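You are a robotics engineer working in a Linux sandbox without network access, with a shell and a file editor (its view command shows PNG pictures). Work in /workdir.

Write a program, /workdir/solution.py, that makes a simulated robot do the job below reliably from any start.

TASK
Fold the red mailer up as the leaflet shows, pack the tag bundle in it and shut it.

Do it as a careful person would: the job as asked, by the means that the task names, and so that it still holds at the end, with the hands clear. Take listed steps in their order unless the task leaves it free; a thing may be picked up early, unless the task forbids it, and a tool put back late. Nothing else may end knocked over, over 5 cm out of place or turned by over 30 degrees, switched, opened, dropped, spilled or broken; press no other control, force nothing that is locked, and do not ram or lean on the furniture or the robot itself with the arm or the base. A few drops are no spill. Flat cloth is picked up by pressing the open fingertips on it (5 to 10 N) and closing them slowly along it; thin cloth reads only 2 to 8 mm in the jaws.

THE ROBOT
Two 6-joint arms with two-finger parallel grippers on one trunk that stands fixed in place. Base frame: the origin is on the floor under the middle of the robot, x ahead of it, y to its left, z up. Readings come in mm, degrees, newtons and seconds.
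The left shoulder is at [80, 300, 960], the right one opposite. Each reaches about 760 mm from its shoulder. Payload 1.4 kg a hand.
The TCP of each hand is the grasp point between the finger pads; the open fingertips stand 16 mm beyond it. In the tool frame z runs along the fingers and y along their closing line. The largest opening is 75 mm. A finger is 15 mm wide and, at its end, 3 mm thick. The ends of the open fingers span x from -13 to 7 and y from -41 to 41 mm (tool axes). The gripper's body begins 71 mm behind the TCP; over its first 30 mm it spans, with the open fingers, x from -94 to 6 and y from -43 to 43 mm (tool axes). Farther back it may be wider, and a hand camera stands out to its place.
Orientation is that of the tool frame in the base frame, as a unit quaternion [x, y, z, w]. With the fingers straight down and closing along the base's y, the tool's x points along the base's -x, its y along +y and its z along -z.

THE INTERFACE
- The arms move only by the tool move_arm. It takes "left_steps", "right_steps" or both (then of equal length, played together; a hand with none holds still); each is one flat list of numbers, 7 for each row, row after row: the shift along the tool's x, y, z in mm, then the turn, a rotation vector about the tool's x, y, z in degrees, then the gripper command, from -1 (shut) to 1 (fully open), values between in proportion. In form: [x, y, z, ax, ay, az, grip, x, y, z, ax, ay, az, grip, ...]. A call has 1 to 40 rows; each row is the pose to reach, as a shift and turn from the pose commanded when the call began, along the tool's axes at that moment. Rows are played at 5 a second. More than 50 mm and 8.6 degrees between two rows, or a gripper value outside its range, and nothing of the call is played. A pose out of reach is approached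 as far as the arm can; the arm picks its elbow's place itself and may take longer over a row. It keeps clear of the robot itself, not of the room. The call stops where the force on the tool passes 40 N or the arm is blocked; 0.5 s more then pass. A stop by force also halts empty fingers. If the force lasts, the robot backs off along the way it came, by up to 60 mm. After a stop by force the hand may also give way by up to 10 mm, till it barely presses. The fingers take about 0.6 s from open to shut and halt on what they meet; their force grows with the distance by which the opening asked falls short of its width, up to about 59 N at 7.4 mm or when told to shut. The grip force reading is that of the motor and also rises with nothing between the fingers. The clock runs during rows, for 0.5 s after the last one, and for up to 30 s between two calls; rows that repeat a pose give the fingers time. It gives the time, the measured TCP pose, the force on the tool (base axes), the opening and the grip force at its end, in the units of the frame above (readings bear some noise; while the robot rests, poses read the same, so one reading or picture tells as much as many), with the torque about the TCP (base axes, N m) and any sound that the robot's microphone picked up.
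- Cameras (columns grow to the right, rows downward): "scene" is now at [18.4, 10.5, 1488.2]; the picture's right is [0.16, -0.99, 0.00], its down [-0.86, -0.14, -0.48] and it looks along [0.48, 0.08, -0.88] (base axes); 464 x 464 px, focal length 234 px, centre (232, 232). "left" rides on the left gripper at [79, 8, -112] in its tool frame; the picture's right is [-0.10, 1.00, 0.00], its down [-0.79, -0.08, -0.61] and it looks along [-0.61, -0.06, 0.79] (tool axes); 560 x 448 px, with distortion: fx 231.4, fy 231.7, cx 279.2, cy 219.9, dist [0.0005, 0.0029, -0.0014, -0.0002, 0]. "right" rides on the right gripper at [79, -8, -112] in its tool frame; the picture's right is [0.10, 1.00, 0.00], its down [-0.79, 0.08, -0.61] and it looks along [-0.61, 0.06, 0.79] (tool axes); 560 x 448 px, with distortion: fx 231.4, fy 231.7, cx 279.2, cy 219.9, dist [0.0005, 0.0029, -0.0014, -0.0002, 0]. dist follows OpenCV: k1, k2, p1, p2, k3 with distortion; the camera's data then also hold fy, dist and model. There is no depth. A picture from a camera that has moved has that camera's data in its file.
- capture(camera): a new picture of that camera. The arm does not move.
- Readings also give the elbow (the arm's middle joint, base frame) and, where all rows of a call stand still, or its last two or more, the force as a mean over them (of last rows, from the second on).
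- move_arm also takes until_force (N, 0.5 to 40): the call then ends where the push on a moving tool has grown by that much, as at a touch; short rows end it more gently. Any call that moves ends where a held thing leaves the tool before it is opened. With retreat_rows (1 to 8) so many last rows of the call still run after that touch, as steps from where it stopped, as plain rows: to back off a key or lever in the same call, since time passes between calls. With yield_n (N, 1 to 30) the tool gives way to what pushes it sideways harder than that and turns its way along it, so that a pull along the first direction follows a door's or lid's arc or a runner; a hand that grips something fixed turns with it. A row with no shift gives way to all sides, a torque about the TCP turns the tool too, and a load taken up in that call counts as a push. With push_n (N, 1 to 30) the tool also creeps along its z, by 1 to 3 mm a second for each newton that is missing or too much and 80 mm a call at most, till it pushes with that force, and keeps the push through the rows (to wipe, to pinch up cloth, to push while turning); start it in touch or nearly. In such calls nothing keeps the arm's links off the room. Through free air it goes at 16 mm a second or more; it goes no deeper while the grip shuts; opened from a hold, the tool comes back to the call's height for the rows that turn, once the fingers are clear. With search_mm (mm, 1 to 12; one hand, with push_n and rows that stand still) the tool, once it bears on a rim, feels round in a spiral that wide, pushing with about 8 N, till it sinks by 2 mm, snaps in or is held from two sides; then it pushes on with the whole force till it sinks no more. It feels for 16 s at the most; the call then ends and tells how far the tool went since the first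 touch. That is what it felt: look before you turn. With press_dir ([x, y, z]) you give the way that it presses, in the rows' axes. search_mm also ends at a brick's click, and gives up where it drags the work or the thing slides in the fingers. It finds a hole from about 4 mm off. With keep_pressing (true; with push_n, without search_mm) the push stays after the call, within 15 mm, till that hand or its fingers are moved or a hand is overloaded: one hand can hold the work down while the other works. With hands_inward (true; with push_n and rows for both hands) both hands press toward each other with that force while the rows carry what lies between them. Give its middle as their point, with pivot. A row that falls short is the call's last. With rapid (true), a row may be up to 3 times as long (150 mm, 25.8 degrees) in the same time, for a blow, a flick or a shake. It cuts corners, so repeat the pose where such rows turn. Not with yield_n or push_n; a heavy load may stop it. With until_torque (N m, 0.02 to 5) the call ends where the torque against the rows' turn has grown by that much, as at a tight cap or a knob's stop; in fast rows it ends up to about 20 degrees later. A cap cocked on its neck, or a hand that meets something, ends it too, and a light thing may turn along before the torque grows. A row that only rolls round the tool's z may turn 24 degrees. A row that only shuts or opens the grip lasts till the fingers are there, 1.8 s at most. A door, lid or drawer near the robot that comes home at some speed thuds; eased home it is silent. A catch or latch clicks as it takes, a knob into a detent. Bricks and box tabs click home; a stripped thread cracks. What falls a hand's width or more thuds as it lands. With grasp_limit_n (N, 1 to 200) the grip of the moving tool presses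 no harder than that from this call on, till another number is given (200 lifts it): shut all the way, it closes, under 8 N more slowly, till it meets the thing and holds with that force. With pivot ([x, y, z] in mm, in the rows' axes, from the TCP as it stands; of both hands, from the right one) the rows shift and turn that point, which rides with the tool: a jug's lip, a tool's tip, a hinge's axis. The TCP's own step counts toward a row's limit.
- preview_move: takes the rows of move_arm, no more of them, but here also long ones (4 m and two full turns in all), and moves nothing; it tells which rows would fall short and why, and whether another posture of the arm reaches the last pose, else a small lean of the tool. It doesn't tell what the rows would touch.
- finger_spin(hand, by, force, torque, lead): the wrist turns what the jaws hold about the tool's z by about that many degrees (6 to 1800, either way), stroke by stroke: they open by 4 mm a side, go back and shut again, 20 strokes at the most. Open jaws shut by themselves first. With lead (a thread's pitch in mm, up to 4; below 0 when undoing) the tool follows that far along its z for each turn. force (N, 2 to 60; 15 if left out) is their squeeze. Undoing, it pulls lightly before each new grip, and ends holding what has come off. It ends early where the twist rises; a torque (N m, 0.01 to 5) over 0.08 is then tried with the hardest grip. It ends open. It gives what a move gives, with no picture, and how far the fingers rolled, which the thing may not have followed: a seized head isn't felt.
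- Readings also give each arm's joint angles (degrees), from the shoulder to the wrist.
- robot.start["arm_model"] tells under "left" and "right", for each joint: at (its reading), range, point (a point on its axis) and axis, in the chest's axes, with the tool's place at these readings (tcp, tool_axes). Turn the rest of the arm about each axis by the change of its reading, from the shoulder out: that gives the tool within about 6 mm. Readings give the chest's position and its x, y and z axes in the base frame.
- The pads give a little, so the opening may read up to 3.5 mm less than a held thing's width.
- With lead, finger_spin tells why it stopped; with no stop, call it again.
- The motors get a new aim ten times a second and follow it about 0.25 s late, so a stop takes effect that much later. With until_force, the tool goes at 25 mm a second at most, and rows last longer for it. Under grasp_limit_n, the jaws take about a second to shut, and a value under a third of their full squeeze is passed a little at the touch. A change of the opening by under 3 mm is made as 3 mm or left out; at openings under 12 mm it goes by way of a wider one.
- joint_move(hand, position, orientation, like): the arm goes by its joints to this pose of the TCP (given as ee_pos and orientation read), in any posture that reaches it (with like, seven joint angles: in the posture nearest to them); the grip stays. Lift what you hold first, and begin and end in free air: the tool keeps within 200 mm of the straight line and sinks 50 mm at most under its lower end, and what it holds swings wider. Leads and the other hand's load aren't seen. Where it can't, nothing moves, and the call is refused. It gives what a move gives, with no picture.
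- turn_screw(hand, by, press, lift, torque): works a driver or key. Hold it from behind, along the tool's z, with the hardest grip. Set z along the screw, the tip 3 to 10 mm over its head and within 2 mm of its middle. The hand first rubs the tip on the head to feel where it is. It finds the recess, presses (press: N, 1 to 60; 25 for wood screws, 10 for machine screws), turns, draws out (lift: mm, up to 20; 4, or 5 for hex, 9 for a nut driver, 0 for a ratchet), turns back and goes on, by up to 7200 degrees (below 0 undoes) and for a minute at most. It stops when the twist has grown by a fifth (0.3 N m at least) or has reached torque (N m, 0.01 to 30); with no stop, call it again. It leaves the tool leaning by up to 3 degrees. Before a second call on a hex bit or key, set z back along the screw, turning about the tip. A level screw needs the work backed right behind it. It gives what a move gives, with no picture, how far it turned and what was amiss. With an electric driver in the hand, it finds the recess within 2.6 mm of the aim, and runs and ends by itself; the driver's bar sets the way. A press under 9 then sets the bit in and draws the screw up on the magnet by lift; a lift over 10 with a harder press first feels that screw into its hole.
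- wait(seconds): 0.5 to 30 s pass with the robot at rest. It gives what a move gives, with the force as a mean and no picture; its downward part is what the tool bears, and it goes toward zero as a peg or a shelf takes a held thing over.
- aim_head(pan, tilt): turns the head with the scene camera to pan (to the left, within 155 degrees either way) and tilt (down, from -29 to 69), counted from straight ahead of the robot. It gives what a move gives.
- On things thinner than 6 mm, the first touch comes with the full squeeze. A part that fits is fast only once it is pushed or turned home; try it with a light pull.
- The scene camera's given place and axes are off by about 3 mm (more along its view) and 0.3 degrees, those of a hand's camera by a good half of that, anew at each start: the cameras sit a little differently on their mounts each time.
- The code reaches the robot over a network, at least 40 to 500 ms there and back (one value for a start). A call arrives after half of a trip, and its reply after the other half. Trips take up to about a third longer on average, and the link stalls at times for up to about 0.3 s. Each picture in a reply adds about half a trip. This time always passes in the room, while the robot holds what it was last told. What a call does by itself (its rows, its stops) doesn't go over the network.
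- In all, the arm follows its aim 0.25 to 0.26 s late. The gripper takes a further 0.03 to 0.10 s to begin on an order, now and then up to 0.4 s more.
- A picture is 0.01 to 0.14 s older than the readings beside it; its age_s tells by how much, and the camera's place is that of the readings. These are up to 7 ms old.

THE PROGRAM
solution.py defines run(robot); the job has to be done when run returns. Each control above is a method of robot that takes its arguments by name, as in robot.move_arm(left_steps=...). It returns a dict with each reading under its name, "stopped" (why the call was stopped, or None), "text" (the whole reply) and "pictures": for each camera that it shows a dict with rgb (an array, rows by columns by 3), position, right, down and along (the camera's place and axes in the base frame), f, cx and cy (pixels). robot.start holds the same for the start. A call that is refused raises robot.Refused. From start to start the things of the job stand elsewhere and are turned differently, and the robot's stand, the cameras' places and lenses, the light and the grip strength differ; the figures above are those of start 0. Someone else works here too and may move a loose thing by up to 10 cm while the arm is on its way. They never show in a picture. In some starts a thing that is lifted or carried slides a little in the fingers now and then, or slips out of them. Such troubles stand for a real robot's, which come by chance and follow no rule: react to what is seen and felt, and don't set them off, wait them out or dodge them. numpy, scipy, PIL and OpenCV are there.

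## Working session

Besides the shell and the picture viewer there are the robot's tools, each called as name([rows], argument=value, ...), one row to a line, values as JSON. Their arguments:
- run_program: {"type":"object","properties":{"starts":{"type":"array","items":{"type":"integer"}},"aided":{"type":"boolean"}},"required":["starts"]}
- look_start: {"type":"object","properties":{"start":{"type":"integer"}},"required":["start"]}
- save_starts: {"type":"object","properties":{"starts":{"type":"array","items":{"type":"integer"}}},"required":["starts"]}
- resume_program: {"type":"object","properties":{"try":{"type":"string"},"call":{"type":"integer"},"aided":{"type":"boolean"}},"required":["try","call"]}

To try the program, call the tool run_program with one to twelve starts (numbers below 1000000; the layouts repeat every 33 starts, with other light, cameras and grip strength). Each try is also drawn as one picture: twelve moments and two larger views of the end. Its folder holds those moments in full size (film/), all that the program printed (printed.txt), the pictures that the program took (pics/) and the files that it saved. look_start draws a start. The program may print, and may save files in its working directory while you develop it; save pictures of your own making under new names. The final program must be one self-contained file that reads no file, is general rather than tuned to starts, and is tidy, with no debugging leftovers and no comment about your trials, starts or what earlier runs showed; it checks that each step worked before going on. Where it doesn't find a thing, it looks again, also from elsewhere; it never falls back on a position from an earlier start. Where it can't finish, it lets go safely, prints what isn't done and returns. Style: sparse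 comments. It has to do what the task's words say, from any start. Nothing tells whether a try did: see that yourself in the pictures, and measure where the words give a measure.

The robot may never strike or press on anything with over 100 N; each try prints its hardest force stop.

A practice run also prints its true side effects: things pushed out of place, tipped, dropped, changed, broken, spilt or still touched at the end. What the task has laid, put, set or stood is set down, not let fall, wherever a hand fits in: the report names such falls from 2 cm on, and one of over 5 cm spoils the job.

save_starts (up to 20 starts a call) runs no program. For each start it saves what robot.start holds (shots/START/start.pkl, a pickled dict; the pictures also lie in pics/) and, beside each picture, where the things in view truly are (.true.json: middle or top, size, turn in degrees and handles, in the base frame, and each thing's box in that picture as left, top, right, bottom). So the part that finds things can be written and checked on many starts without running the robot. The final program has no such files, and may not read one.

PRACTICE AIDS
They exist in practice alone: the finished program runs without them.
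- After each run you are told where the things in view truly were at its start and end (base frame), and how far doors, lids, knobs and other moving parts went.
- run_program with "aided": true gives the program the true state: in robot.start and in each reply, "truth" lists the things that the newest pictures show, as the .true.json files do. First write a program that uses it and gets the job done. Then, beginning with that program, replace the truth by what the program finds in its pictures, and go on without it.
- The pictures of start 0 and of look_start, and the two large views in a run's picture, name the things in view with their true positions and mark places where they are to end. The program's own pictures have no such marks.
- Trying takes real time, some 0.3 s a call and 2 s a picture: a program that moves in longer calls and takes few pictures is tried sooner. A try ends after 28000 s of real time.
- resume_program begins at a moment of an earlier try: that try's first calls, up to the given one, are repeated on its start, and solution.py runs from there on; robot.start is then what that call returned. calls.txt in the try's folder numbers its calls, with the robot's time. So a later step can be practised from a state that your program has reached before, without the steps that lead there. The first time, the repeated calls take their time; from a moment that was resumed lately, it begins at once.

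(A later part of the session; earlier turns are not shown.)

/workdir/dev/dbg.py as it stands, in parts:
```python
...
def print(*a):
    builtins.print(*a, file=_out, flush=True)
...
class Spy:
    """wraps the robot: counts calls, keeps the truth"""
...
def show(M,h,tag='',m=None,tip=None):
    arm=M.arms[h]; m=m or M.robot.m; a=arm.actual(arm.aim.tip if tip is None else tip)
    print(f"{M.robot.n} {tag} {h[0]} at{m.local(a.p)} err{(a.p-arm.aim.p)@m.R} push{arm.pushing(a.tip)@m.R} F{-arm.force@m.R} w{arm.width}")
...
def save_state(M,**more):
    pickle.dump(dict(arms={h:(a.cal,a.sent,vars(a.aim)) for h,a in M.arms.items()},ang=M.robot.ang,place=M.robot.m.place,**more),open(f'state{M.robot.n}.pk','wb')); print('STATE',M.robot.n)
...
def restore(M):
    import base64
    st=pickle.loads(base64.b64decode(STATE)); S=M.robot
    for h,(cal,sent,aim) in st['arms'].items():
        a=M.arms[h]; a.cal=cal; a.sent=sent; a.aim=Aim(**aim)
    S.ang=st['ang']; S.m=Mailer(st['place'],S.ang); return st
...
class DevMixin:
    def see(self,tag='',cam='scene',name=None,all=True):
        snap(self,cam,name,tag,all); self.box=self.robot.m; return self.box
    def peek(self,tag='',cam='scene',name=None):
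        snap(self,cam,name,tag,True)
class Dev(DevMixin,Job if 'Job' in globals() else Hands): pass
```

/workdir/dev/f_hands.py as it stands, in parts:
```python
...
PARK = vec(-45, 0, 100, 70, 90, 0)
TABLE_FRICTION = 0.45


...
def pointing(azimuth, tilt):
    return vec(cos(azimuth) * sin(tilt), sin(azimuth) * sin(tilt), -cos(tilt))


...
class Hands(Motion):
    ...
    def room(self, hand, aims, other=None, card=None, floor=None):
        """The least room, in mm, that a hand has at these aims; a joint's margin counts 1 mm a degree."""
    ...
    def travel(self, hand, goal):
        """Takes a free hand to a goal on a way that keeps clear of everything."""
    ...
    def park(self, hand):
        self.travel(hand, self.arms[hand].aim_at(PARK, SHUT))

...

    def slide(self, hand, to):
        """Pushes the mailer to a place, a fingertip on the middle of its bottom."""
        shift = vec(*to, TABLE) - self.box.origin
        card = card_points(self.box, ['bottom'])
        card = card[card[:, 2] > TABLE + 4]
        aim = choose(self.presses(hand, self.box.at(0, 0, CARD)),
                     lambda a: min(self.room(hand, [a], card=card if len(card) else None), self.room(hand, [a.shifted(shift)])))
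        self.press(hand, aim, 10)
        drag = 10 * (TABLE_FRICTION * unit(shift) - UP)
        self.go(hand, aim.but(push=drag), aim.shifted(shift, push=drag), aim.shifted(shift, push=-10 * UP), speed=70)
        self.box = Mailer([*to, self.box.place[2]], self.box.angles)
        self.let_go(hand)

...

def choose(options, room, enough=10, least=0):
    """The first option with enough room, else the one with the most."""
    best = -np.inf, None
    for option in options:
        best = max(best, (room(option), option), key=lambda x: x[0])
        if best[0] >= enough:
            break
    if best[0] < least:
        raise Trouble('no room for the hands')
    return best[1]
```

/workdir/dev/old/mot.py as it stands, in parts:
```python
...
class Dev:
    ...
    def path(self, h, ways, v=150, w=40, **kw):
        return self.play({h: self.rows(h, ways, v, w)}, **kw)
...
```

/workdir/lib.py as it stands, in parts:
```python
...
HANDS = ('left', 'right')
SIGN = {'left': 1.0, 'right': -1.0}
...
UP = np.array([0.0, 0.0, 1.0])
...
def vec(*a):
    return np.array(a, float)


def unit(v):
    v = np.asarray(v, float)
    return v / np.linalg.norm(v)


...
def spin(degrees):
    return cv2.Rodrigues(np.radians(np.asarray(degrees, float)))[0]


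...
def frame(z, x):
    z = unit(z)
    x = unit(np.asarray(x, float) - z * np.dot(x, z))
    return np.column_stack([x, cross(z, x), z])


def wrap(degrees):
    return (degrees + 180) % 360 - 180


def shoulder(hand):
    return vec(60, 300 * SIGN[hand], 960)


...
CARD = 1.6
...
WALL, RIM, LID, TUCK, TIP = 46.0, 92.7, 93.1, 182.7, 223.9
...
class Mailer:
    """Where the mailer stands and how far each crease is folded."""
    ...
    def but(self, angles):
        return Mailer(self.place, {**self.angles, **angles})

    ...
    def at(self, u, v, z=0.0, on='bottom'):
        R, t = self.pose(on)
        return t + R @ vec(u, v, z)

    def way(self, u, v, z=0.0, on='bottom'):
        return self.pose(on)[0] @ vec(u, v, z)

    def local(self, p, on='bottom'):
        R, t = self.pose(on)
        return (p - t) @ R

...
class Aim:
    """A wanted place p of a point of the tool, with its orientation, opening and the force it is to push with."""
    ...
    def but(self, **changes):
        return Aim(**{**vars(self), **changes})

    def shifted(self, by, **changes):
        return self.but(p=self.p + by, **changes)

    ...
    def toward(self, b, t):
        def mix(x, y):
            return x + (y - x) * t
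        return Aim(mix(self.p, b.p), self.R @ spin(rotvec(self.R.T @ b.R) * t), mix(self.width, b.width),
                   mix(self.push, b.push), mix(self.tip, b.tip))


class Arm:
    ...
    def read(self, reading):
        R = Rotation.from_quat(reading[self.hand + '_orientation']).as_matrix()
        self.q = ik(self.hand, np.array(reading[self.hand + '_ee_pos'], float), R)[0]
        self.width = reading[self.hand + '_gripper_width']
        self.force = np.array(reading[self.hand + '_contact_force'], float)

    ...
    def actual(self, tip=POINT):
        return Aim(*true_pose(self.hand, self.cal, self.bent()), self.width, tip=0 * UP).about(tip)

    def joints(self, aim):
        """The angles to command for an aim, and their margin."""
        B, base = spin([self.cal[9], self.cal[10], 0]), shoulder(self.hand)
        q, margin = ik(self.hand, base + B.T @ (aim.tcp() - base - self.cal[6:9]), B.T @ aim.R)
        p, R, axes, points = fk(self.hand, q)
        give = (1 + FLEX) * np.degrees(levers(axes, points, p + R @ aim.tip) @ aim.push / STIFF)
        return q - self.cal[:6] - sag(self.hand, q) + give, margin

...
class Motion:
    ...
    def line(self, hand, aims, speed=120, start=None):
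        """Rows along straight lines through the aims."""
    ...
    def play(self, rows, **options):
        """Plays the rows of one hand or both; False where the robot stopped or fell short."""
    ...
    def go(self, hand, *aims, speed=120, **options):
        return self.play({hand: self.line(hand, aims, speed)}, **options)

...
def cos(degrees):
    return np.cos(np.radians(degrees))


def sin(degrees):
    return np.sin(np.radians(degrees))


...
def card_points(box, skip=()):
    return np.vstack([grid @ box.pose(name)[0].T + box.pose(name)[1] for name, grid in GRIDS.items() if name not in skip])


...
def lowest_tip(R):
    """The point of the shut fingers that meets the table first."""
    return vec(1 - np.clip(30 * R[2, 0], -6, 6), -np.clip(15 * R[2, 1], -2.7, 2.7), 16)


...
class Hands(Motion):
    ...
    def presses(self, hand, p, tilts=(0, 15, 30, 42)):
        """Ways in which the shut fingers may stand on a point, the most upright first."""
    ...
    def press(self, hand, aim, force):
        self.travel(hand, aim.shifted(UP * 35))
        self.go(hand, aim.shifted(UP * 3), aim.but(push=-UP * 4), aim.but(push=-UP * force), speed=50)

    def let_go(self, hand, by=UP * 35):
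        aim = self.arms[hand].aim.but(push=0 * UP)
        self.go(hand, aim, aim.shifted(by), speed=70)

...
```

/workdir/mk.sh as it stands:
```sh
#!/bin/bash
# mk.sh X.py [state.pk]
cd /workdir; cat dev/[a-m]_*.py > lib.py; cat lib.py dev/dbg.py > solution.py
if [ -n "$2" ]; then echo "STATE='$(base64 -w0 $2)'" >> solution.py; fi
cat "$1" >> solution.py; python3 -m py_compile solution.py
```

resume_program(try="011_start11", call=28, aided=true)

```text
start 11: the program ran to its end; ended at 92 s after 17 calls; force stops 0; side effects: none; picture: runs/024_start11/film.png
truly, at the start (base frame, mm): red mailer middle [410.0, -9.0, 741.0], turned -77.0 degrees; tag bundle middle [531.0, -178.0, 751.0], turned 91.0 degrees; red mailer inside top [414.0, -8.0, 742.0], turned -77.0 degrees; red mailer left front ear middle [323.0, 72.0, 741.0], turned to -0.0 degrees (shut 90.0, open 0.0); red mailer left wall top middle [382.0, 118.0, 741.0], turned to -0.0 degrees (shut 90.0, open 0.0); red mailer left outer wall middle [388.0, 93.0, 741.0], turned to -0.0 degrees (shut 90.0, open 0.0); red mailer left inner wall middle [376.0, 143.0, 741.0], turned to 0.0 degrees (shut 90.0, open 0.0); red mailer front wall middle [343.0, -24.0, 741.0], turned to 0.0 degrees (shut 90.0, open 0.0); red mailer left back ear middle [455.0, 101.0, 741.0], turned to 0.0 degrees (shut 90.0, open 0.0); red mailer back wall middle [478.0, 6.0, 741.0], turned to -0.0 degrees (shut 90.0, open 0.0); red mailer left lid wing middle [527.0, 109.0, 741.0], turned to 0.0 degrees (shut 90.0, open 0.0); red mailer right front ear middle [365.0, -119.0, 741.0], turned to -0.0 degrees (shut 90.0, open 0.0); red mailer lid middle [545.0, 21.0, 741.0], turned to -0.0 degrees (shut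 90.0, open 0.0); red mailer right outer wall middle [433.0, -111.0, 741.0], turned to -0.0 degrees (shut 90.0, open 0.0); red mailer right back ear middle [498.0, -90.0, 741.0], turned to 0.0 degrees (shut 90.0, open 0.0); red mailer right wall top middle [439.0, -136.0, 741.0], turned to -0.0 degrees (shut 90.0, open 0.0)
truly, at the end (base frame, mm): red mailer middle [402.0, 107.0, 741.0], turned -44.0 degrees; tag bundle middle [531.0, -178.0, 751.0], turned 91.0 degrees; red mailer inside top [405.0, 110.0, 742.0], turned -44.0 degrees; red mailer left inner wall middle [290.0, 214.0, 741.0], turned to 0.0 degrees (shut 90.0, open 0.0); red mailer left lid wing middle [434.0, 270.0, 741.0], turned to 0.0 degrees (shut 90.0, open 0.0); red mailer left back ear middle [378.0, 224.0, 741.0], turned to 0.1 degrees (shut 90.0, open 0.0); red mailer left wall top middle [308.0, 197.0, 741.0], turned to 0.0 degrees (shut 90.0, open 0.0); red mailer left outer wall middle [327.0, 179.0, 741.0], turned to 0.0 degrees (shut 90.0, open 0.0); red mailer left front ear middle [285.0, 125.0, 741.0], turned to 0.1 degrees (shut 90.0, open 0.0); red mailer lid middle [498.0, 207.0, 741.0], turned to -0.0 degrees (shut 90.0, open 0.0); red mailer tuck flap middle [543.0, 254.0, 741.0], turned to 0.0 degrees (shut 90.0, open 0.0)
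truly, parts that move: red mailer left front ear turns from 90 (shut) to 0 (open) degrees: -0 at the start, -0 to 0.1 on the way, 0.1 at the end; red mailer left wall top turns from 90 (shut) to 0 (open) degrees: -0 at the start, -0 to 0.1 on the way, 0 at the end; red mailer left outer wall turns from 90 (shut) to 0 (open) degrees: -0 at the start, -0 to -0 on the way, 0 at the end; red mailer left inner wall turns from 90 (shut) to 0 (open) degrees: 0 at the start, 0 to 0 on the way, 0 at the end; red mailer front wall turns from 90 (shut) to 0 (open) degrees: 0 at the start, 0 to 0.1 on the way, 0.1 at the end; red mailer left back ear turns from 90 (shut) to 0 (open) degrees: 0 at the start, 0 to 0.1 on the way, 0.1 at the end; red mailer back wall turns from 90 (shut) to 0 (open) degrees: -0 at the start, -0 to -0 on the way, 0 at the end; red mailer left lid wing turns from 90 (shut) to 0 (open) degrees: 0 at the start, 0 to 0 on the way, 0 at the end
```

```bash
cd /workdir; ./o
```

```text
runs/024_start11
     start [410.  -9. -77.]  
     slid [400.4  42.4 -79. ]  
     twisted [459.8  75.2 -41.1]  
     slid [402.3 106.9 -43.6]  
STATE 17
```

```bash
cd /workdir; cat > dev/x1.py <<'E'
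def run(robot):
    S=Spy(robot); M=Dev(S); restore(M); M.front_edge=270; M.see('start'); h='left'
    R=frame(-UP,vec(-1,0,0))
    for N,speed,d in ((10,70,(0,70,0)),(10,25,(0,70,0)),(5,70,(0,-70,0)),(20,70,(0,70,0))):
        m=M.box; aim=Aim(m.at(0,0,CARD),R,tip=lowest_tip(R)); shift=vec(*d)
        M.press(h,aim,N); show(M,h,'down',m)
        drag=N*(0.45*unit(shift)-UP)
        M.go(h,aim.but(push=drag),aim.shifted(shift,push=drag),speed=speed); M.see(); show(M,h,f'{N,speed}',S.m); print('   moved',S.m.place-m.place)
        M.go(h,aim.shifted(shift,push=-N*UP)); M.let_go(h)
    for N,w,turn in ((10,68,40),(20,75,40),(5,75,-40)):
        m=M.see(); R=frame(-UP,m.way(1,0))
        rows=[Aim(m.at(-104,0,CARD),spin([0,0,a])@R,w,-N*UP,vec(1,0,16)) for a in np.linspace(0,turn,int(abs(turn)/5)+2)]
        M.press(h,rows[0].but(push=0*UP),N); show(M,h,'down',m); print(M.arms[h].actual().R[2],M.arms[h].q)
        M.play({h:rows}); M.see(); show(M,h,f'{N,w}',S.m); print('   moved',S.m.place-m.place,M.arms[h].actual().R[2]*57,M.arms[h].sent-M.arms[h].q); M.let_go(h)
E
./mk.sh dev/x1.py runs/011_start11/state28.pk
```

```text
(no output)
```

resume_program(try="011_start11", call=28, aided=true)

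```text
start 11: the program ran to its end; ended at 119 s after 43 calls; force stops 0; side effects: none; picture: runs/025_start11/film.png
truly, at the start (base frame, mm): red mailer middle [410.0, -9.0, 741.0], turned -77.0 degrees; tag bundle middle [531.0, -178.0, 751.0], turned 91.0 degrees; red mailer inside top [414.0, -8.0, 742.0], turned -77.0 degrees; red mailer left front ear middle [323.0, 72.0, 741.0], turned to -0.0 degrees (shut 90.0, open 0.0); red mailer left wall top middle [382.0, 118.0, 741.0], turned to -0.0 degrees (shut 90.0, open 0.0); red mailer left outer wall middle [388.0, 93.0, 741.0], turned to -0.0 degrees (shut 90.0, open 0.0); red mailer left inner wall middle [376.0, 143.0, 741.0], turned to 0.0 degrees (shut 90.0, open 0.0); red mailer front wall middle [343.0, -24.0, 741.0], turned to 0.0 degrees (shut 90.0, open 0.0); red mailer left back ear middle [455.0, 101.0, 741.0], turned to 0.0 degrees (shut 90.0, open 0.0); red mailer back wall middle [478.0, 6.0, 741.0], turned to -0.0 degrees (shut 90.0, open 0.0); red mailer left lid wing middle [527.0, 109.0, 741.0], turned to 0.0 degrees (shut 90.0, open 0.0); red mailer right front ear middle [365.0, -119.0, 741.0], turned to -0.0 degrees (shut 90.0, open 0.0); red mailer lid middle [545.0, 21.0, 741.0], turned to -0.0 degrees (shut 90.0, open 0.0); red mailer right outer wall middle [433.0, -111.0, 741.0], turned to -0.0 degrees (shut 90.0, open 0.0); red mailer right back ear middle [498.0, -90.0, 741.0], turned to 0.0 degrees (shut 90.0, open 0.0); red mailer right wall top middle [439.0, -136.0, 741.0], turned to -0.0 degrees (shut 90.0, open 0.0)
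truly, at the end (base frame, mm): red mailer middle [412.0, 133.0, 741.0], turned -73.0 degrees; tag bundle middle [531.0, -178.0, 751.0], turned 91.0 degrees; red mailer inside top [416.0, 134.0, 742.0], turned -73.0 degrees; red mailer left wall top middle [374.0, 257.0, 741.0], turned to 1.1 degrees (shut 90.0, open 0.0); red mailer left inner wall middle [366.0, 281.0, 742.0], turned to 0.0 degrees (shut 90.0, open 0.0); red mailer left outer wall middle [381.0, 233.0, 741.0], turned to -0.0 degrees (shut 90.0, open 0.0); red mailer left front ear middle [318.0, 206.0, 741.0], turned to 0.1 degrees (shut 90.0, open 0.0); red mailer left back ear middle [448.0, 246.0, 741.0], turned to 0.1 degrees (shut 90.0, open 0.0); red mailer left lid wing middle [519.0, 259.0, 741.0], turned to 0.0 degrees (shut 90.0, open 0.0); red mailer front wall middle [346.0, 112.0, 741.0], turned to 0.1 degrees (shut 90.0, open 0.0); red mailer back wall middle [479.0, 153.0, 741.0], turned to 0.0 degrees (shut 90.0, open 0.0); red mailer lid middle [544.0, 174.0, 741.0], turned to -0.0 degrees (shut 90.0, open 0.0); red mailer right outer wall middle [443.0, 33.0, 741.0], turned to 0.0 degrees (shut 90.0, open 0.0); red mailer right front ear middle [377.0, 19.0, 741.0], turned to 0.0 degrees (shut 90.0, open 0.0); red mailer right back ear middle [506.0, 59.0, 741.0], turned to 0.1 degrees (shut 90.0, open 0.0); red mailer tuck flap middle [606.0, 193.0, 741.0], turned to 0.0 degrees (shut 90.0, open 0.0)
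truly, parts that move: red mailer left front ear turns from 90 (shut) to 0 (open) degrees: -0 at the start, -0 to 0.1 on the way, 0.1 at the end; red mailer left wall top turns from 90 (shut) to 0 (open) degrees: -0 at the start, -0 to 1.1 on the way, 1.1 at the end; red mailer left outer wall turns from 90 (shut) to 0 (open) degrees: -0 at the start, -0.1 to -0 on the way, -0 at the end; red mailer left inner wall turns from 90 (shut) to 0 (open) degrees: 0 at the start, 0 to 0 on the way, 0 at the end; red mailer front wall turns from 90 (shut) to 0 (open) degrees: 0 at the start, 0 to 0.1 on the way, 0.1 at the end; red mailer left back ear turns from 90 (shut) to 0 (open) degrees: 0 at the start, 0 to 0.1 on the way, 0.1 at the end; red mailer back wall turns from 90 (shut) to 0 (open) degrees: -0 at the start, -0 to -0 on the way, 0 at the end; red mailer left lid wing turns from 90 (shut) to 0 (open) degrees: 0 at the start, 0 to 0 on the way, 0 at the end
```

```bash
cd /workdir; ./o
```

```text
runs/025_start11
     start [410.  -9. -77.]  
3 down l at[0.5 0.2 2.6] err[0.5 0.2 1. ] push[  0.7  -0.3 -11.3] F[ -2.3  -2.7 -11.1] w0.0
      [409.   46.5 -78.6]  
5 (10, 70) l at[-6.3  2.9  2.6] err[ 7.7 -0.9  1. ] push[ -6.    2.  -10.5] F[-7.2 -2.1 -7.6] w0.0
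   moved [-1.  55.5 -1.6]
9 down l at[-0.6  0.1  2.4] err[-0.6  0.1  0.8] push[  0.3  -0.6 -12.4] F[ -1.2  -1.9 -10.6] w0.0
      [408.  104.6 -79.3]  
11 (10, 25) l at[-5.1  1.9  2.4] err[ 6.4 -1.3  0.8] push[ -6.    1.7 -11. ] F[-6.6 -2.5 -8.7] w0.0
   moved [-1.  58.2 -0.7]
15 down l at[0.1 0.2 2.3] err[0.1 0.2 0.7] push[ 0.4  0.3 -6. ] F[ 2.2  2.8 -4.8] w0.0
      [406.4  74.2 -77.6]  
17 (5, 70) l at[39.7 -4.9  2.5] err[0.7 2.1 0.9] push[ 2.8 -1.7 -6.7] F[ 4.3  1.4 -5.1] w0.0
   moved [ -1.6 -30.5   1.8]
21 down l at[-0.2 -0.7  2.4] err[-0.2 -0.7  0.8] push[  1.2   0.4 -21. ] F[  0.1  -0.6 -18.5] w0.0
      [407.7 132.8 -78.9]  
23 (20, 70) l at[-2.1  0.1  1.5] err[ 9.3 -0.8 -0.1] push[-10.8   3.3 -19. ] F[ -7.8   0.1 -19.3] w0.0
   moved [ 1.3 58.6 -1.3]
      [407.7 134.5 -78.9]  
28 down l at[-103.7   -1.2    2.6] err[ 0.3 -1.2  1. ] push[  1.2   0.9 -12.9] F[  0.    0.  -10.2] w67.7
[-0.  0. -1.] [  2.7  29.1 124.4  24.7  89.1 105.5]
   ! 29 ['left hand out of reach, approached as far as the arm can: row 5 (row 5: joint 6 at its end (1 is at the shoulder); short by 3.0 mm and 6.0 degrees)']
      [415.  136.2 -74.8]  
30 (10, 68) l at[-105.3   -1.7    1.4] err[0. 0. 0.] push[0. 0. 0.] F[ 0.   1.6 -8.2] w68.0
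   moved [7.3 1.7 4.1] [  0.5   0.3 -57. ] [0. 0. 0. 0. 0. 0.]
      [414.6 137.2 -74.8]  
34 down l at[-111.4   -7.    -1.9] err[-7.4 -7.  -3.5] push[  1.3   1.3 -15.9] F[  2.4   4.6 -26.6] w74.5
[-0.  0. -1.] [  2.5  29.1 125.6  25.4  90.3 111.3]
   ! 35 ['left hand out of reach, approached as far as the arm can: row 4 (row 4: joint 6 at its end (1 is at the shoulder); short by 3.0 mm and 7.0 degrees)']
      [414.7 137.1 -74.7]  
36 (20, 75) l at[-112.1   -7.1   -2.2] err[0. 0. 0.] push[0. 0. 0.] F[  0.3   5.2 -27. ] w74.5
   moved [ 0.1 -0.   0.1] [ -1.3   1.3 -57. ] [0. 0. 0. 0. 0. 0.]
      [409.5 144.  -74.6]  
40 down l at[-123.9  -13.9   -2.8] err[-19.9 -13.9  -4.4] push[ 7.2  1.  -7.8] F[  3.1   5.4 -32.9] w74.5
[-0.1  0.  -1. ] [  1.3  27.5 127.8  25.8  92.5 110.7]
      [409.4 144.  -74.6]  Lt=1
42 (5, 75) l at[-147.6   -6.9    0.2] err[-43.6  -6.8  -1.4] push[ 14.9  -1.2 -13.3] F[ 12.1   2.1 -35.2] w74.2
   moved [-0.  -0.  -0.1] [ -8.4   7.5 -55.9] [ 1.1  0.7 -0.4 -3.9 -8.1 -2.9]
```

```bash
cd /workdir; python3 - <<'E'
s=open('dev/f_hands.py').read()
a=s.index("    def slide(self"); b=s.index("def choose(")
new='''    def leaning(self, hand, p, tilt):
        """The shut fingers on a point, the hand leaning toward its shoulder."""
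        out = np.degrees(np.arctan2(*(p - shoulder(hand))[1::-1]))
        R = frame(pointing(out - 15 * SIGN[hand] * (tilt > 0), tilt), -pointing(out, 90))
        return Aim(p, R, tip=lowest_tip(R))

    def shove_plan(self, path):
        """Fingertips of both hands on the flat blank along a path of its places, or None."""
        best = 0, None
        for spots in ((a, b) for a in SPOTS for b in SPOTS if np.linalg.norm(a - b) > 145):
            points = [[Mailer(place).at(*spot) for spot in spots] for place in (path[0], path[len(path) // 2], path[-1])]
            if min(a[1] - b[1] for a, b in points) < 20:
                continue
            far = [max(np.linalg.norm((p[k] - shoulder(hand))[:2]) for p in points) for k, hand in enumerate(HANDS)]
            tilts = [np.clip((d - 440) / 3.6, 12, 44) for d in far]
            if max(far) > 640:
                continue
            aims = [[self.leaning(hand, p[k], tilts[k]) for k, hand in enumerate(HANDS)] for p in points]
            best = max(best, (min(self.room('left', [a], b) if self.arms['right'].joints(b)[1] > 4 else -1 for a, b in aims),
                              (spots, tilts)), key=lambda x: x[0])
            if best[0] > 12:
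                break
        if best[1]:
            return {hand: [self.leaning(hand, Mailer(place).at(*spot), tilt) for place in path]
                    for hand, spot, tilt in zip(HANDS, *best[1])}

    def shove(self, rows, force=16):
        for hand in HANDS:
            self.travel(hand, rows[hand][0].shifted(UP * 30))
        self.together({h: [r[0].shifted(UP * 3), r[0].but(push=-UP * 4), r[0].but(push=-UP * force)] for h, r in rows.items()}, 50)
        drags = {}
        for hand, aims in rows.items():
            ways = np.gradient([a.p for a in aims], axis=0)
            ways /= np.linalg.norm(ways, axis=1, keepdims=True) + 0.5
            drags[hand] = [a.but(push=force * (0.55 * way - UP)) for a, way in zip(aims, ways)]
            drags[hand] = [aims[0].toward(drags[hand][0], 0.5).but(push=(drags[hand][0].push - force * UP) / 2)] + drags[hand]
            drags[hand] += [drags[hand][-1], aims[-1].but(push=(drags[hand][-1].push - force * UP) / 2), aims[-1].but(push=-force * UP)]
        self.play(drags)
        self.together({h: [r[-1], r[-1].shifted(UP * 30)] for h, r in rows.items()}, 60)

    def together(self, aims, speed):
        return self.play({hand: self.line(hand, way, speed) for hand, way in aims.items()})


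'''
s=s[:a]+new+s[b:]
s=s.replace("TABLE_FRICTION = 0.45\n","SPOTS = [vec(u, v, CARD) for u, v in ((-104, 0), (104, 0), (0, 138), (0, 0), (0, -66), (-155, 0), (155, 0), (0, 203))]\n")
open('dev/f_hands.py','w').write(s)
E
cat > dev/x1.py <<'E'
def run(robot):
    S=Spy(robot); M=Dev(S); restore(M); M.front_edge=270; M.see('start'); goal=vec(380,120,0)
    for it in range(5):
        a=M.box.place; d=goal-a; d[2]=wrap(d[2])
        if np.abs(d[:2]).max()<12 and abs(d[2])<5: break
        for part in (1,0.75,0.5,0.35,0.2):
            n=int(part*max(np.linalg.norm(d[:2])+abs(d[2])*2.4,30)/12)+2
            t0=time.time(); rows=M.shove_plan([a+d*t for t in np.linspace(0,part,n)]); print(part,rows and [M.box.local(r[0].p) for r in rows.values()],round(time.time()-t0,2))
            if rows: break
        M.shove(rows); print('wanted',a+d*part); M.see()
    M.park('left'); M.park('right'); M.see(); save_state(M)
E
./mk.sh dev/x1.py runs/011_start11/state28.pk
```

```text
(no output)
```

resume_program(try="011_start11", call=28, aided=true)

```text
start 11: the program ran to its end; ended at 122 s after 34 calls; force stops 0; side effects: none; picture: runs/026_start11/film.png
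truly, at the start (base frame, mm): red mailer middle [410.0, -9.0, 741.0], turned -77.0 degrees; tag bundle middle [531.0, -178.0, 751.0], turned 91.0 degrees; red mailer inside top [414.0, -8.0, 742.0], turned -77.0 degrees; red mailer left front ear middle [323.0, 72.0, 741.0], turned to -0.0 degrees (shut 90.0, open 0.0); red mailer left wall top middle [382.0, 118.0, 741.0], turned to -0.0 degrees (shut 90.0, open 0.0); red mailer left outer wall middle [388.0, 93.0, 741.0], turned to -0.0 degrees (shut 90.0, open 0.0); red mailer left inner wall middle [376.0, 143.0, 741.0], turned to 0.0 degrees (shut 90.0, open 0.0); red mailer front wall middle [343.0, -24.0, 741.0], turned to 0.0 degrees (shut 90.0, open 0.0); red mailer left back ear middle [455.0, 101.0, 741.0], turned to 0.0 degrees (shut 90.0, open 0.0); red mailer back wall middle [478.0, 6.0, 741.0], turned to -0.0 degrees (shut 90.0, open 0.0); red mailer left lid wing middle [527.0, 109.0, 741.0], turned to 0.0 degrees (shut 90.0, open 0.0); red mailer right front ear middle [365.0, -119.0, 741.0], turned to -0.0 degrees (shut 90.0, open 0.0); red mailer lid middle [545.0, 21.0, 741.0], turned to -0.0 degrees (shut 90.0, open 0.0); red mailer right outer wall middle [433.0, -111.0, 741.0], turned to -0.0 degrees (shut 90.0, open 0.0); red mailer right back ear middle [498.0, -90.0, 741.0], turned to 0.0 degrees (shut 90.0, open 0.0); red mailer right wall top middle [439.0, -136.0, 741.0], turned to -0.0 degrees (shut 90.0, open 0.0)
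truly, at the end (base frame, mm): red mailer middle [376.0, 117.0, 741.0], turned -5.0 degrees; tag bundle middle [533.0, -178.0, 751.0], turned 90.0 degrees; red mailer inside top [376.0, 121.0, 742.0], turned -5.0 degrees; red mailer tuck flap middle [395.0, 319.0, 741.0], turned to 0.1 degrees (shut 90.0, open 0.0); red mailer left lid wing middle [300.0, 264.0, 741.0], turned to 0.2 degrees (shut 90.0, open 0.0); red mailer lid middle [389.0, 254.0, 741.0], turned to 0.0 degrees (shut 90.0, open 0.0); red mailer left back ear middle [285.0, 193.0, 741.0], turned to 0.1 degrees (shut 90.0, open 0.0); red mailer back wall middle [382.0, 186.0, 741.0], turned to -0.0 degrees (shut 90.0, open 0.0); red mailer right lid wing middle [478.0, 247.0, 741.0], turned to 0.1 degrees (shut 90.0, open 0.0); red mailer left inner wall middle [221.0, 131.0, 741.0], turned to -0.0 degrees (shut 90.0, open 0.0); red mailer left wall top middle [246.0, 129.0, 741.0], turned to -0.0 degrees (shut 90.0, open 0.0); red mailer left outer wall middle [272.0, 127.0, 741.0], turned to -0.0 degrees (shut 90.0, open 0.0)
truly, parts that move: red mailer left front ear turns from 90 (shut) to 0 (open) degrees: -0 at the start, -0 to -0 on the way, 0 at the end; red mailer left wall top turns from 90 (shut) to 0 (open) degrees: -0 at the start, -0 to -0 on the way, -0 at the end; red mailer left outer wall turns from 90 (shut) to 0 (open) degrees: -0 at the start, -0.2 to -0 on the way, -0 at the end; red mailer left inner wall turns from 90 (shut) to 0 (open) degrees: 0 at the start, 0 to 0 on the way, -0 at the end; red mailer front wall turns from 90 (shut) to 0 (open) degrees: 0 at the start, 0 to 0 on the way, 0 at the end; red mailer left back ear turns from 90 (shut) to 0 (open) degrees: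 0 at the start, 0 to 0.1 on the way, 0.1 at the end; red mailer back wall turns from 90 (shut) to 0 (open) degrees: -0 at the start, -0.1 to -0 on the way, -0 at the end; red mailer left lid wing turns from 90 (shut) to 0 (open) degrees: 0 at the start, 0 to 0.2 on the way, 0.2 at the end
```

```bash
cd /workdir; ./o
```

```text
runs/026_start11
     start [410.  -9. -77.]  
1 [array([  0. , 138. ,   1.6]), array([104. ,   0. ,   1.6])] 0.01
wanted [380. 120.   0.]
      [379.  133.1 -16.9]  
1 [array([ -0. , 138. ,   1.6]), array([-104. ,   -0. ,    1.6])] 0.01
wanted [380. 120.  -0.]
      [373.9 118.5  -7.3]  
1 [array([  0. , 138. ,   1.6]), array([-104. ,    0. ,    1.6])] 0.01
wanted [380. 120.  -0.]
      [375.  117.6  -5.9]  
1 [array([  0. , 138. ,   1.6]), array([-104. ,   -0. ,    1.6])] 0.01
wanted [380. 120.   0.]
      [375.6 117.3  -5.6]  
1 [array([ -0. , 138. ,   1.6]), array([-104. ,    0. ,    1.6])] 0.01
wanted [380. 120.  -0.]
      [375.6 116.9  -5.4]  
      [375.7 116.9  -5.3]  
STATE 34
```

```bash
cd /workdir; cat >> dev/dbg.py <<'E'
def run(robot):
    S=Spy(robot); M=Dev(S)
    try:
        if 'STATE' in globals():
            st=restore(M); M.box=S.m; vars(M).update(st.get('more',{}))
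        main(M,S)
    except Exception:
        import traceback; print(traceback.format_exc()); print(getattr(M,'gaps',None))
    S.robot.aim_head(pan=150,tilt=-20)
def keep(M): save_state(M,more={k:v for k,v in vars(M).items() if k in('front_edge','right_edge')})
E
cat > dev/x1.py <<'E'
def main(M,S):
    M.front_edge=270; m=M.see('start')
    def edge(chord,N=0,tilt=4,out=0,width=70,R0=None):
        R=frame(m.way(0,-sin(tilt),-cos(tilt)),m.way(-1,0)); s=np.sign(R[:,1]@m.way(0,1)); r=177.9-chord**2/520+out
        return Aim(m.at(0,WALL+r*cos(chord),r*sin(chord)+0.2),R,width,N*m.way(0,-cos(chord/2),-sin(chord/2)*0),vec(1,s*width/2,16))
    def lid(back,bend,depth=55,width=0,push=0*UP):
        b=m.but({'back':back,'lid':bend}); return Aim(b.at(0,LID,0.8,'lid'),frame(b.way(0,-1,0,'lid'),m.way(-1,0)),width,push,vec(1,0,16+depth))
    path=[edge(0),edge(40,0,50),lid(90,0),lid(140,-45)]
    def room(a): return min(M.room('left',path,a),M.room('right',[a],path[0],card=card_points(m.but({'back':140,'lid':-45}),['bottom'])))
    H=choose(M.presses('right',m.at(0,-18,CARD),(30,42)),room); print(room(H),M.gaps,H.R[:,2],H.R[:,0])
    M.press('right',H,20); show(M,'right','hold')
    A=edge(0,out=6); M.travel('left',A.shifted(UP*30))
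    M.go('left',A.shifted(UP*3),speed=80); M.go('left',A.but(push=-UP*2),edge(0).but(push=m.way(0,-2,-2)),edge(0).but(push=m.way(0,-3.5,-1.5)),speed=20); show(M,'left','edge')
    M.play({'left':[edge(c,3) for c in np.arange(0,12.1,1.5)]}); show(M,'left','up'); M.peek()
    M.play({'left':[edge(12+t*14,3-1.5*t,4+t*36) for t in np.linspace(0,1,10)]}); show(M,'left','tilted'); M.peek()
    M.play({'left':[edge(26+t*12,1.5-0.5*t,40+t*12,-10*t) for t in np.linspace(0,1,6)]}); show(M,'left','in'); M.peek('','left','a')
    M.go('left',lid(27,17,55,30).shifted(m.way(0,-sin(44),cos(44))*13),speed=60); show(M,'left','slid'); M.peek()
    M.go('left',lid(27,17,55,0),lid(27,17,55,0),speed=60); show(M,'left','pinched'); M.peek('','left','b')
    def F(back,bend): return (0.0044*(0.41*back+8)+0.0041*(0.41*-bend+8)*(bend<0))/0.047*m.way(0,-sin(back),cos(back))
    for bb in ((40,10),(65,0),(90,0)),((110,-20),(125,-35),(140,-45)):
        M.go('left',*[lid(*b,push=F(*b)) for b in bb],speed=70); show(M,'left',bb[-1]); M.peek()
    M.go('left',lid(120,-30,push=F(120,-30)/2),lid(100,-20),lid(75,-10),speed=70); show(M,'left','back'); M.peek(); show(M,'right','hold')
    keep(M)
    M.go('left',lid(75,-10,width=30),lid(75,-10,140,30)); M.peek()
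E
./mk.sh dev/x1.py runs/026_start11/state34.pk
```

```text
(no output)
```

resume_program(try="026_start11", call=62, aided=true)

```text
start 11: the program ran to its end; ended at 159 s after 25 calls; force stops 0; side effects: tag mailer is still touched; picture: runs/027_start11/film.png
truly, at the start (base frame, mm): red mailer middle [410.0, -9.0, 741.0], turned -77.0 degrees; tag bundle middle [531.0, -178.0, 751.0], turned 91.0 degrees; red mailer inside top [414.0, -8.0, 742.0], turned -77.0 degrees; red mailer left front ear middle [323.0, 72.0, 741.0], turned to -0.0 degrees (shut 90.0, open 0.0); red mailer left wall top middle [382.0, 118.0, 741.0], turned to -0.0 degrees (shut 90.0, open 0.0); red mailer left outer wall middle [388.0, 93.0, 741.0], turned to -0.0 degrees (shut 90.0, open 0.0); red mailer left inner wall middle [376.0, 143.0, 741.0], turned to 0.0 degrees (shut 90.0, open 0.0); red mailer front wall middle [343.0, -24.0, 741.0], turned to 0.0 degrees (shut 90.0, open 0.0); red mailer left back ear middle [455.0, 101.0, 741.0], turned to 0.0 degrees (shut 90.0, open 0.0); red mailer back wall middle [478.0, 6.0, 741.0], turned to -0.0 degrees (shut 90.0, open 0.0); red mailer left lid wing middle [527.0, 109.0, 741.0], turned to 0.0 degrees (shut 90.0, open 0.0); red mailer right front ear middle [365.0, -119.0, 741.0], turned to -0.0 degrees (shut 90.0, open 0.0); red mailer lid middle [545.0, 21.0, 741.0], turned to -0.0 degrees (shut 90.0, open 0.0); red mailer right outer wall middle [433.0, -111.0, 741.0], turned to -0.0 degrees (shut 90.0, open 0.0); red mailer right back ear middle [498.0, -90.0, 741.0], turned to 0.0 degrees (shut 90.0, open 0.0); red mailer right wall top middle [439.0, -136.0, 741.0], turned to -0.0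 degrees (shut 90.0, open 0.0)
truly, at the end (base frame, mm): red mailer middle [376.0, 117.0, 741.0], turned -5.0 degrees; tag bundle middle [533.0, -178.0, 751.0], turned 90.0 degrees; red mailer inside top [376.0, 121.0, 742.0], turned -5.0 degrees; red mailer front wall middle [370.0, 48.0, 741.0], turned to 0.1 degrees (shut 90.0, open 0.0); red mailer back wall middle [382.0, 186.0, 741.0], turned to 0.4 degrees (shut 90.0, open 0.0); red mailer left front ear middle [272.0, 59.0, 741.0], turned to 0.0 degrees (shut 90.0, open 0.0); red mailer left outer wall middle [272.0, 127.0, 741.0], turned to 0.0 degrees (shut 90.0, open 0.0); red mailer right front ear middle [467.0, 41.0, 741.0], turned to 0.0 degrees (shut 90.0, open 0.0); red mailer right outer wall middle [480.0, 107.0, 741.0], turned to 0.0 degrees (shut 90.0, open 0.0); red mailer left back ear middle [285.0, 194.0, 741.0], turned to 0.1 degrees (shut 90.0, open 0.0); red mailer right wall top middle [506.0, 105.0, 741.0], turned to 0.3 degrees (shut 90.0, open 0.0); red mailer right back ear middle [480.0, 176.0, 741.0], turned to 0.1 degrees (shut 90.0, open 0.0); red mailer right inner wall middle [531.0, 103.0, 741.0], turned to 0.0 degrees (shut 90.0, open 0.0); red mailer lid middle [389.0, 254.0, 741.0], turned to -0.5 degrees (shut 90.0, open 0.0); red mailer left lid wing middle [300.0, 264.0, 741.0], turned to 0.2 degrees (shut 90.0, open 0.0); red mailer right lid wing middle [478.0, 248.0, 741.0], turned to 0.1 degrees (shut 90.0, open 0.0)
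truly, parts that move: red mailer left front ear turns from 90 (shut) to 0 (open) degrees: -0 at the start, -0 to -0 on the way, 0 at the end; red mailer left wall top turns from 90 (shut) to 0 (open) degrees: -0 at the start, -0 to -0 on the way, -0 at the end; red mailer left outer wall turns from 90 (shut) to 0 (open) degrees: -0 at the start, -0.2 to -0 on the way, 0 at the end; red mailer left inner wall turns from 90 (shut) to 0 (open) degrees: 0 at the start, 0 to 0 on the way, -0 at the end; red mailer front wall turns from 90 (shut) to 0 (open) degrees: 0 at the start, 0 to 0.1 on the way, 0.1 at the end; red mailer left back ear turns from 90 (shut) to 0 (open) degrees: 0 at the start, 0 to 0.1 on the way, 0.1 at the end; red mailer back wall turns from 90 (shut) to 0 (open) degrees: -0 at the start, -0.1 to 6.1 on the way, 0.4 at the end; red mailer left lid wing turns from 90 (shut) to 0 (open) degrees: 0 at the start, 0 to 0.2 on the way, 0.2 at the end
```

```bash
cd /workdir; ./o; tail -2 runs/026_start11/calls.txt | cut -c1-150
```

```text
runs/027_start11
     start [375.7 116.9  -5.3]  
10.210321481751592 [ 40.2 197.7 104.2 127.3  38.2  89.7  38.2  10.2 219.8] [ 0.6  0.3 -0.7] [-0.7  0.6 -0.4]
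3 hold r at[ -1.6 -17.2   2.5] err[-1.7  0.7  0.9] push[  0.5   0.4 -23.2] F[  3.7   5.8 -25.3] w0.0
6 edge l at[  0.5 222.9   1. ] err[ 0.7 -0.9  0.8] push[-0.1 -3.3 -3.3] F[ 0.4 -3.  -2. ] w70.6
7 up l at[ -0.3 219.8  34.9] err[ 0.1 -0.1 -2.2] push[ 0.2 -3.2  4.9] F[ 0.7 -2.4  1.8] w70.6
      [375.6 116.9  -5.4]  back=6 lid=6 tuck=1
9 tilted l at[ -0.4 201.2  79.2] err[-0.1 -3.5  1.5] push[-1.2 -1.6 -1.6] F[3.8 2.9 0.2] w70.2
      [375.6 117.   -5.4]  tuck=1
11 in l at[  0.6 174.3 103.4] err[ 0.8 -1.7  1.5] push[-0.6 -1.5 -0.9] F[-2.  -0.2 -0.1] w70.2
      [375.6 117.   -5.4]  tuck=1
13 slid l at[ 0.3 77.6 31.8] err[ 0.4 -1.3  0.3] push[-0.3  1.1  0.6] F[-1.9 -0.5  0.4] w30.2
      [375.7 117.   -5.4]  tuck=1
15 pinched l at[ 1.9 86.8 23.6] err[ 2.  -1.   1.4] push[-0.3 -0.4 -0.5] F[ 3.6  3.1 -1.4] w0.0
      [375.7 117.1  -5.3]  tuck=1
17 (90, 0) l at[ 4.3 24.6 49.8] err[  4.3 -21.2   1.9] push[-0.4  0.3 -2.2] F[ 5.  -1.5  0.3] w0.0
      [375.7 117.1  -5.3]  tuck=1
19 (140, -45) l at[ 10.3 -20.5  28.5] err[ 10.3 -30.2  -2.6] push[-0.6  0.3 -3.5] F[ 5.2 -2.7 -0.6] w0.0
      [375.7 117.1  -5.3]  tuck=1
21 back l at[-0.9 59.6 45.7] err[-0.9  1.7 -0.5] push[-0.2 -0.8 -0.8] F[ 2.   0.8 -0.6] w0.0
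      [375.8 117.2  -5.3]  tuck=1
22 hold r at[ -0.9 -18.1   2.9] err[-0.9  0.2  1.3] push[  0.7   1.  -24.2] F[  3.6   4.4 -22.4] w0.0
STATE 22
      [375.8 117.2  -5.3]  tuck=1
61 121.9 s move_arm
62 122.0 s capture
```

```bash
cd /workdir; cat > dev/x1.py <<'E'
def main(M,S):
    M.front_edge=270; m=M.see('start')
    def edge(chord,N=0,tilt=4,out=0,width=70):
        R=frame(m.way(0,-sin(tilt),-cos(tilt)),m.way(-1,0)); s=np.sign(R[:,1]@m.way(0,1)); r=177.9-chord**2/400+out
        return Aim(m.at(0,WALL+r*cos(chord),r*sin(chord)+0.2),R,width,N*m.way(0,-cos(chord),-sin(chord)),vec(1,s*width/2,16))
    def lid(back,bend,depth=55,width=0,push=0*UP):
        b=m.but({'back':back,'lid':bend}); return Aim(b.at(0,LID,0.8,'lid'),frame(b.way(0,-1,0,'lid'),m.way(-1,0)),width,push,vec(1,0,16+depth))
    path=[edge(0),edge(40,0,50),lid(90,0),lid(140,-45)]
    def room(a): return min(M.room('left',path,a),M.room('right',[a],path[0],card=card_points(m.but({'back':140,'lid':-45}),['bottom'])))
    H=choose(M.presses('right',m.at(0,-18,CARD),(30,42)),room)
    M.press('right',H,20); show(M,'right','hold')
    for it in range(3):
        A=edge(0,out=6); M.travel('left',A.shifted(UP*30))
        M.go('left',A.shifted(UP*3),speed=80); M.go('left',A.but(push=-UP*2),edge(0).but(push=m.way(0,-2,-2)),edge(0).but(push=m.way(0,-3.5,-1.5)),speed=20); show(M,'left','edge')
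        for cc in (np.arange(0,12.1,1.5),np.arange(14,26.1,2),np.arange(28,40.1,2)):
            M.play({'left':[edge(c,3.5) for c in cc]}); show(M,'left',cc[-1]); M.peek()
        M.go('left',edge(40),edge(40,out=25)); m=M.see('rest'); tip=m.local(m.at(0,TIP,0,'tuck')); print('tip',tip)
        if tip[2]>7: break
    keep(M)
    R=frame(m.way(0,-sin(55),-cos(55)),m.way(-1,0)); s=np.sign(R[:,1]@m.way(0,1)); w=50; t=vec(1,s*w/2,16)
    U=Aim(m.at(0,tip[1]+12,max(tip[2]-20,4)),R,w,tip=t); print(M.room('left',[U]),M.gaps)
    M.travel('left',U.shifted(UP*30+m.way(0,10))); M.go('left',U,U.shifted(m.way(0,-36)),speed=60); show(M,'left','under'); M.peek('','left','a')
    M.go('left',lid(22,14,105,w).shifted(m.way(0,-sin(36),cos(36))*23),lid(24,14,55,30).shifted(m.way(0,-sin(38),cos(38))*13),speed=60); show(M,'left','slid'); M.peek()
    M.go('left',lid(24,14,55,0),lid(24,14,55,0),speed=60); show(M,'left','pinched'); M.peek('','left','b')
    def F(back,bend): return (0.0044*(0.41*back+8)+0.0041*(0.41*-bend+8)*(bend<0))/0.047*m.way(0,-sin(back),cos(back))
    for bb in ((40,10),(65,0),(90,0)),((110,-20),(125,-35),(140,-45)):
        M.go('left',*[lid(*b,push=F(*b)) for b in bb],speed=70); show(M,'left',bb[-1]); M.peek()
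    M.go('left',lid(120,-30,push=F(120,-30)/2),lid(100,-20),lid(75,-10),speed=70); show(M,'left','back'); M.peek(); show(M,'right','hold')
    keep(M)
    M.go('left',lid(75,-10,width=30),lid(75,-10,140,30)); M.peek()
E
./mk.sh dev/x1.py runs/026_start11/state34.pk
```

```text
(no output)
```

resume_program(try="026_start11", call=62, aided=true)

```text
start 11: the program ran to its end; ended at 178 s after 41 calls; force stops 0; side effects: tag mailer is still touched; picture: runs/028_start11/film.png
truly, at the start (base frame, mm): red mailer middle [410.0, -9.0, 741.0], turned -77.0 degrees; tag bundle middle [531.0, -178.0, 751.0], turned 91.0 degrees; red mailer inside top [414.0, -8.0, 742.0], turned -77.0 degrees; red mailer left front ear middle [323.0, 72.0, 741.0], turned to -0.0 degrees (shut 90.0, open 0.0); red mailer left wall top middle [382.0, 118.0, 741.0], turned to -0.0 degrees (shut 90.0, open 0.0); red mailer left outer wall middle [388.0, 93.0, 741.0], turned to -0.0 degrees (shut 90.0, open 0.0); red mailer left inner wall middle [376.0, 143.0, 741.0], turned to 0.0 degrees (shut 90.0, open 0.0); red mailer front wall middle [343.0, -24.0, 741.0], turned to 0.0 degrees (shut 90.0, open 0.0); red mailer left back ear middle [455.0, 101.0, 741.0], turned to 0.0 degrees (shut 90.0, open 0.0); red mailer back wall middle [478.0, 6.0, 741.0], turned to -0.0 degrees (shut 90.0, open 0.0); red mailer left lid wing middle [527.0, 109.0, 741.0], turned to 0.0 degrees (shut 90.0, open 0.0); red mailer right front ear middle [365.0, -119.0, 741.0], turned to -0.0 degrees (shut 90.0, open 0.0); red mailer lid middle [545.0, 21.0, 741.0], turned to -0.0 degrees (shut 90.0, open 0.0); red mailer right outer wall middle [433.0, -111.0, 741.0],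 turned to -0.0 degrees (shut 90.0, open 0.0); red mailer right back ear middle [498.0, -90.0, 741.0], turned to 0.0 degrees (shut 90.0, open 0.0); red mailer right wall top middle [439.0, -136.0, 741.0], turned to -0.0 degrees (shut 90.0, open 0.0)
truly, at the end (base frame, mm): red mailer middle [377.0, 119.0, 741.0], turned -5.0 degrees; tag bundle middle [533.0, -178.0, 751.0], turned 90.0 degrees; red mailer inside top [377.0, 123.0, 742.0], turned -5.0 degrees; red mailer front wall middle [370.0, 50.0, 741.0], turned to 0.0 degrees (shut 90.0, open 0.0); red mailer tuck flap middle [389.0, 251.0, 870.0], turned to -0.3 degrees (shut 90.0, open 0.0); red mailer back wall middle [382.0, 174.0, 763.0], turned to 67.7 degrees (shut 90.0, open 0.0); red mailer left front ear middle [273.0, 61.0, 741.0], turned to 0.0 degrees (shut 90.0, open 0.0); red mailer left outer wall middle [273.0, 129.0, 741.0], turned to 0.0 degrees (shut 90.0, open 0.0); red mailer lid middle [385.0, 211.0, 819.0], turned to -16.5 degrees (shut 90.0, open 0.0); red mailer right front ear middle [468.0, 42.0, 741.0], turned to 0.0 degrees (shut 90.0, open 0.0); red mailer right outer wall middle [481.0, 109.0, 741.0], turned to 0.0 degrees (shut 90.0, open 0.0); red mailer left back ear middle [285.0, 183.0, 761.0], turned to -1.0 degrees (shut 90.0, open 0.0); red mailer right back ear middle [479.0, 164.0, 761.0], turned to -1.0 degrees (shut 90.0, open 0.0); red mailer right lid wing middle [475.0, 203.0, 821.0], turned to 0.1 degrees (shut 90.0, open 0.0); red mailer left lid wing middle [297.0, 220.0, 821.0], turned to 0.1 degrees (shut 90.0, open 0.0); red mailer right wall top middle [507.0, 107.0, 741.0], turned to 0.3 degrees (shut 90.0, open 0.0)
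truly, parts that move: red mailer left front ear turns from 90 (shut) to 0 (open) degrees: -0 at the start, -0 to -0 on the way, 0 at the end; red mailer left wall top turns from 90 (shut) to 0 (open) degrees: -0 at the start, -0 to -0 on the way, -0 at the end; red mailer left outer wall turns from 90 (shut) to 0 (open) degrees: -0 at the start, -0 to -0 on the way, 0 at the end; red mailer left inner wall turns from 90 (shut) to 0 (open) degrees: 0 at the start, 0 to 0 on the way, -0 at the end; red mailer front wall turns from 90 (shut) to 0 (open) degrees: 0 at the start, 0 to 0 on the way, 0 at the end; red mailer left back ear turns from 90 (shut) to 0 (open) degrees: 0 at the start, -7.1 to 0.1 on the way, -1 at the end; red mailer back wall turns from 90 (shut) to 0 (open) degrees: -0 at the start, -0 to 141.9 on the way, 67.7 at the end; red mailer left lid wing turns from 90 (shut) to 0 (open) degrees: 0 at the start, 0 to 0.2 on the way, 0.1 at the end
```

```bash
cd /workdir; ./o
```

```text
runs/028_start11
     start [375.7 116.9  -5.3]  
3 hold r at[ -3.3 -17.7   1.1] err[-3.4  0.4 -0.5] push[ -0.2  -0.4 -21.5] F[  3.6   6.  -25.2] w0.0
6 edge l at[  0.5 222.8   1.1] err[ 0.8 -0.9  0.9] push[ 0.1 -3.5 -3.4] F[ 0.4 -4.5 -0.9] w70.6
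7 12.0 l at[ -0.1 219.5  34.9] err[ 0.3  0.1 -2.2] push[-0.1 -4.2  3.6] F[-0.4 -3.3  2.1] w70.6
      [375.7 117.1  -5.4]  back=6 lid=6 tuck=1
9 26.0 l at[ -0.4 197.2  74.5] err[ 0.1 -6.9 -2.9] push[ 0.1 -1.2  3.1] F[-4.6 -1.6  1.8] w70.2
      [375.9 117.2  -5.4]  tuck=1
11 40.0 l at[  0.3 172.6 108.4] err[ 0.8 -6.4 -3.6] push[ 0.6 -0.7  4.6] F[-0.1 -0.4  1.4] w70.2
      [376.  117.2  -5.4]  tuck=1
     rest [376.1 117.2  -5.3]  tuck=1
tip [  0.  223.9   2.3]
17 edge l at[ -0.6 223.6   0.5] err[-0.5 -0.3  0.3] push[ 0.5 -3.7 -1.7] F[ 2.3 -1.3 -1.9] w70.6
18 12.0 l at[ -0.1 219.2  34.4] err[-0.  -0.5 -2.7] push[ 0.7 -3.8  5.4] F[-0.4 -2.9  2.3] w70.6
      [376.  117.2  -5.3]  back=7 lid=6 tuck=1
20 26.0 l at[ -0.5 204.6  75.4] err[-0.3  0.2 -2. ] push[ 0.3 -3.6  2.7] F[-0.3 -2.9  1.6] w70.6
      [376.1 117.2  -5.3]  back=14 lid=14 tuck=5
22 40.0 l at[ -0.1 178.8 109.3] err[-0.  -0.4 -2.7] push[ 0.3 -3.   2.9] F[-0.3 -3.1  1.8] w70.6
      [376.3 117.2  -5.3]  back=17 lid=28 tuck=5
     rest [376.4 117.3  -5.3]  back=1 lid=6
tip [  0.  222.8  18.5]
STATE 25
8.879502131658299 [  8.9 296.6 159.6 153.7 135.7 203.5  35.1  99.  132.7]
27 under l at[ -3.3 199.8   2.9] err[-3.3  1.  -1.1] push[ 0.5 -0.3  0.6] F[-4.3 -4.9  1.7] w49.3
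      [376.4 117.3  -5.3]  back=1 lid=6
29 slid l at[-1.8 84.  26.5] err[-1.8  3.  -3.7] push[ 0.4 -0.2  1. ] F[-2.9 -3.7  2.2] w29.5
      [376.3 117.3  -5.3]  back=16 lid=22 tuck=1
31 pinched l at[-1.  90.2 17.8] err[-0.6  1.8 -2.1] push[ 0.3 -0.3  0.7] F[ 3.2  1.3 -2.1] w1.1
      [376.5 117.9  -5.6]  back=19 lid=20 tuck=-1
33 (90, 0) l at[-0.8 43.1 50.2] err[-0.5 -1.8  2.3] push[-0.1 -4.1 -4.1] F[-1.3 -3.5 -2.3] w1.1
      [376.7 118.3  -5.4]  back=92 lid=-2 tuck=-1
35 (140, -45) l at[-3.1  9.  32.5] err[-2.9  0.1  1.4] push[ 0.6 -5.5 -8.8] F[ 2.3 -5.4 -5.3] w1.1
      [376.6 118.3  -5.4]  Lbe=-7 back=142 lid=-47 tuck=-1
37 back l at[-0.6 53.  49.8] err[-0.5 -3.5  3.5] push[-0.2 -0.9 -3.6] F[ 5.6  0.7 -1.6] w1.1
      [376.6 119.   -5.4]  Lbe=-1 back=81 lid=-16 Rbe=-1 tuck=-1
38 hold r at[ -1.8 -18.9   1.8] err[-1.2  1.2  0.2] push[ -1.   -1.5 -19.3] F[  2.7   2.9 -21.3] w0.0
STATE 38
      [376.7 119.1  -5.4]  Lbe=-1 back=68 lid=-16 Rbe=-1
```

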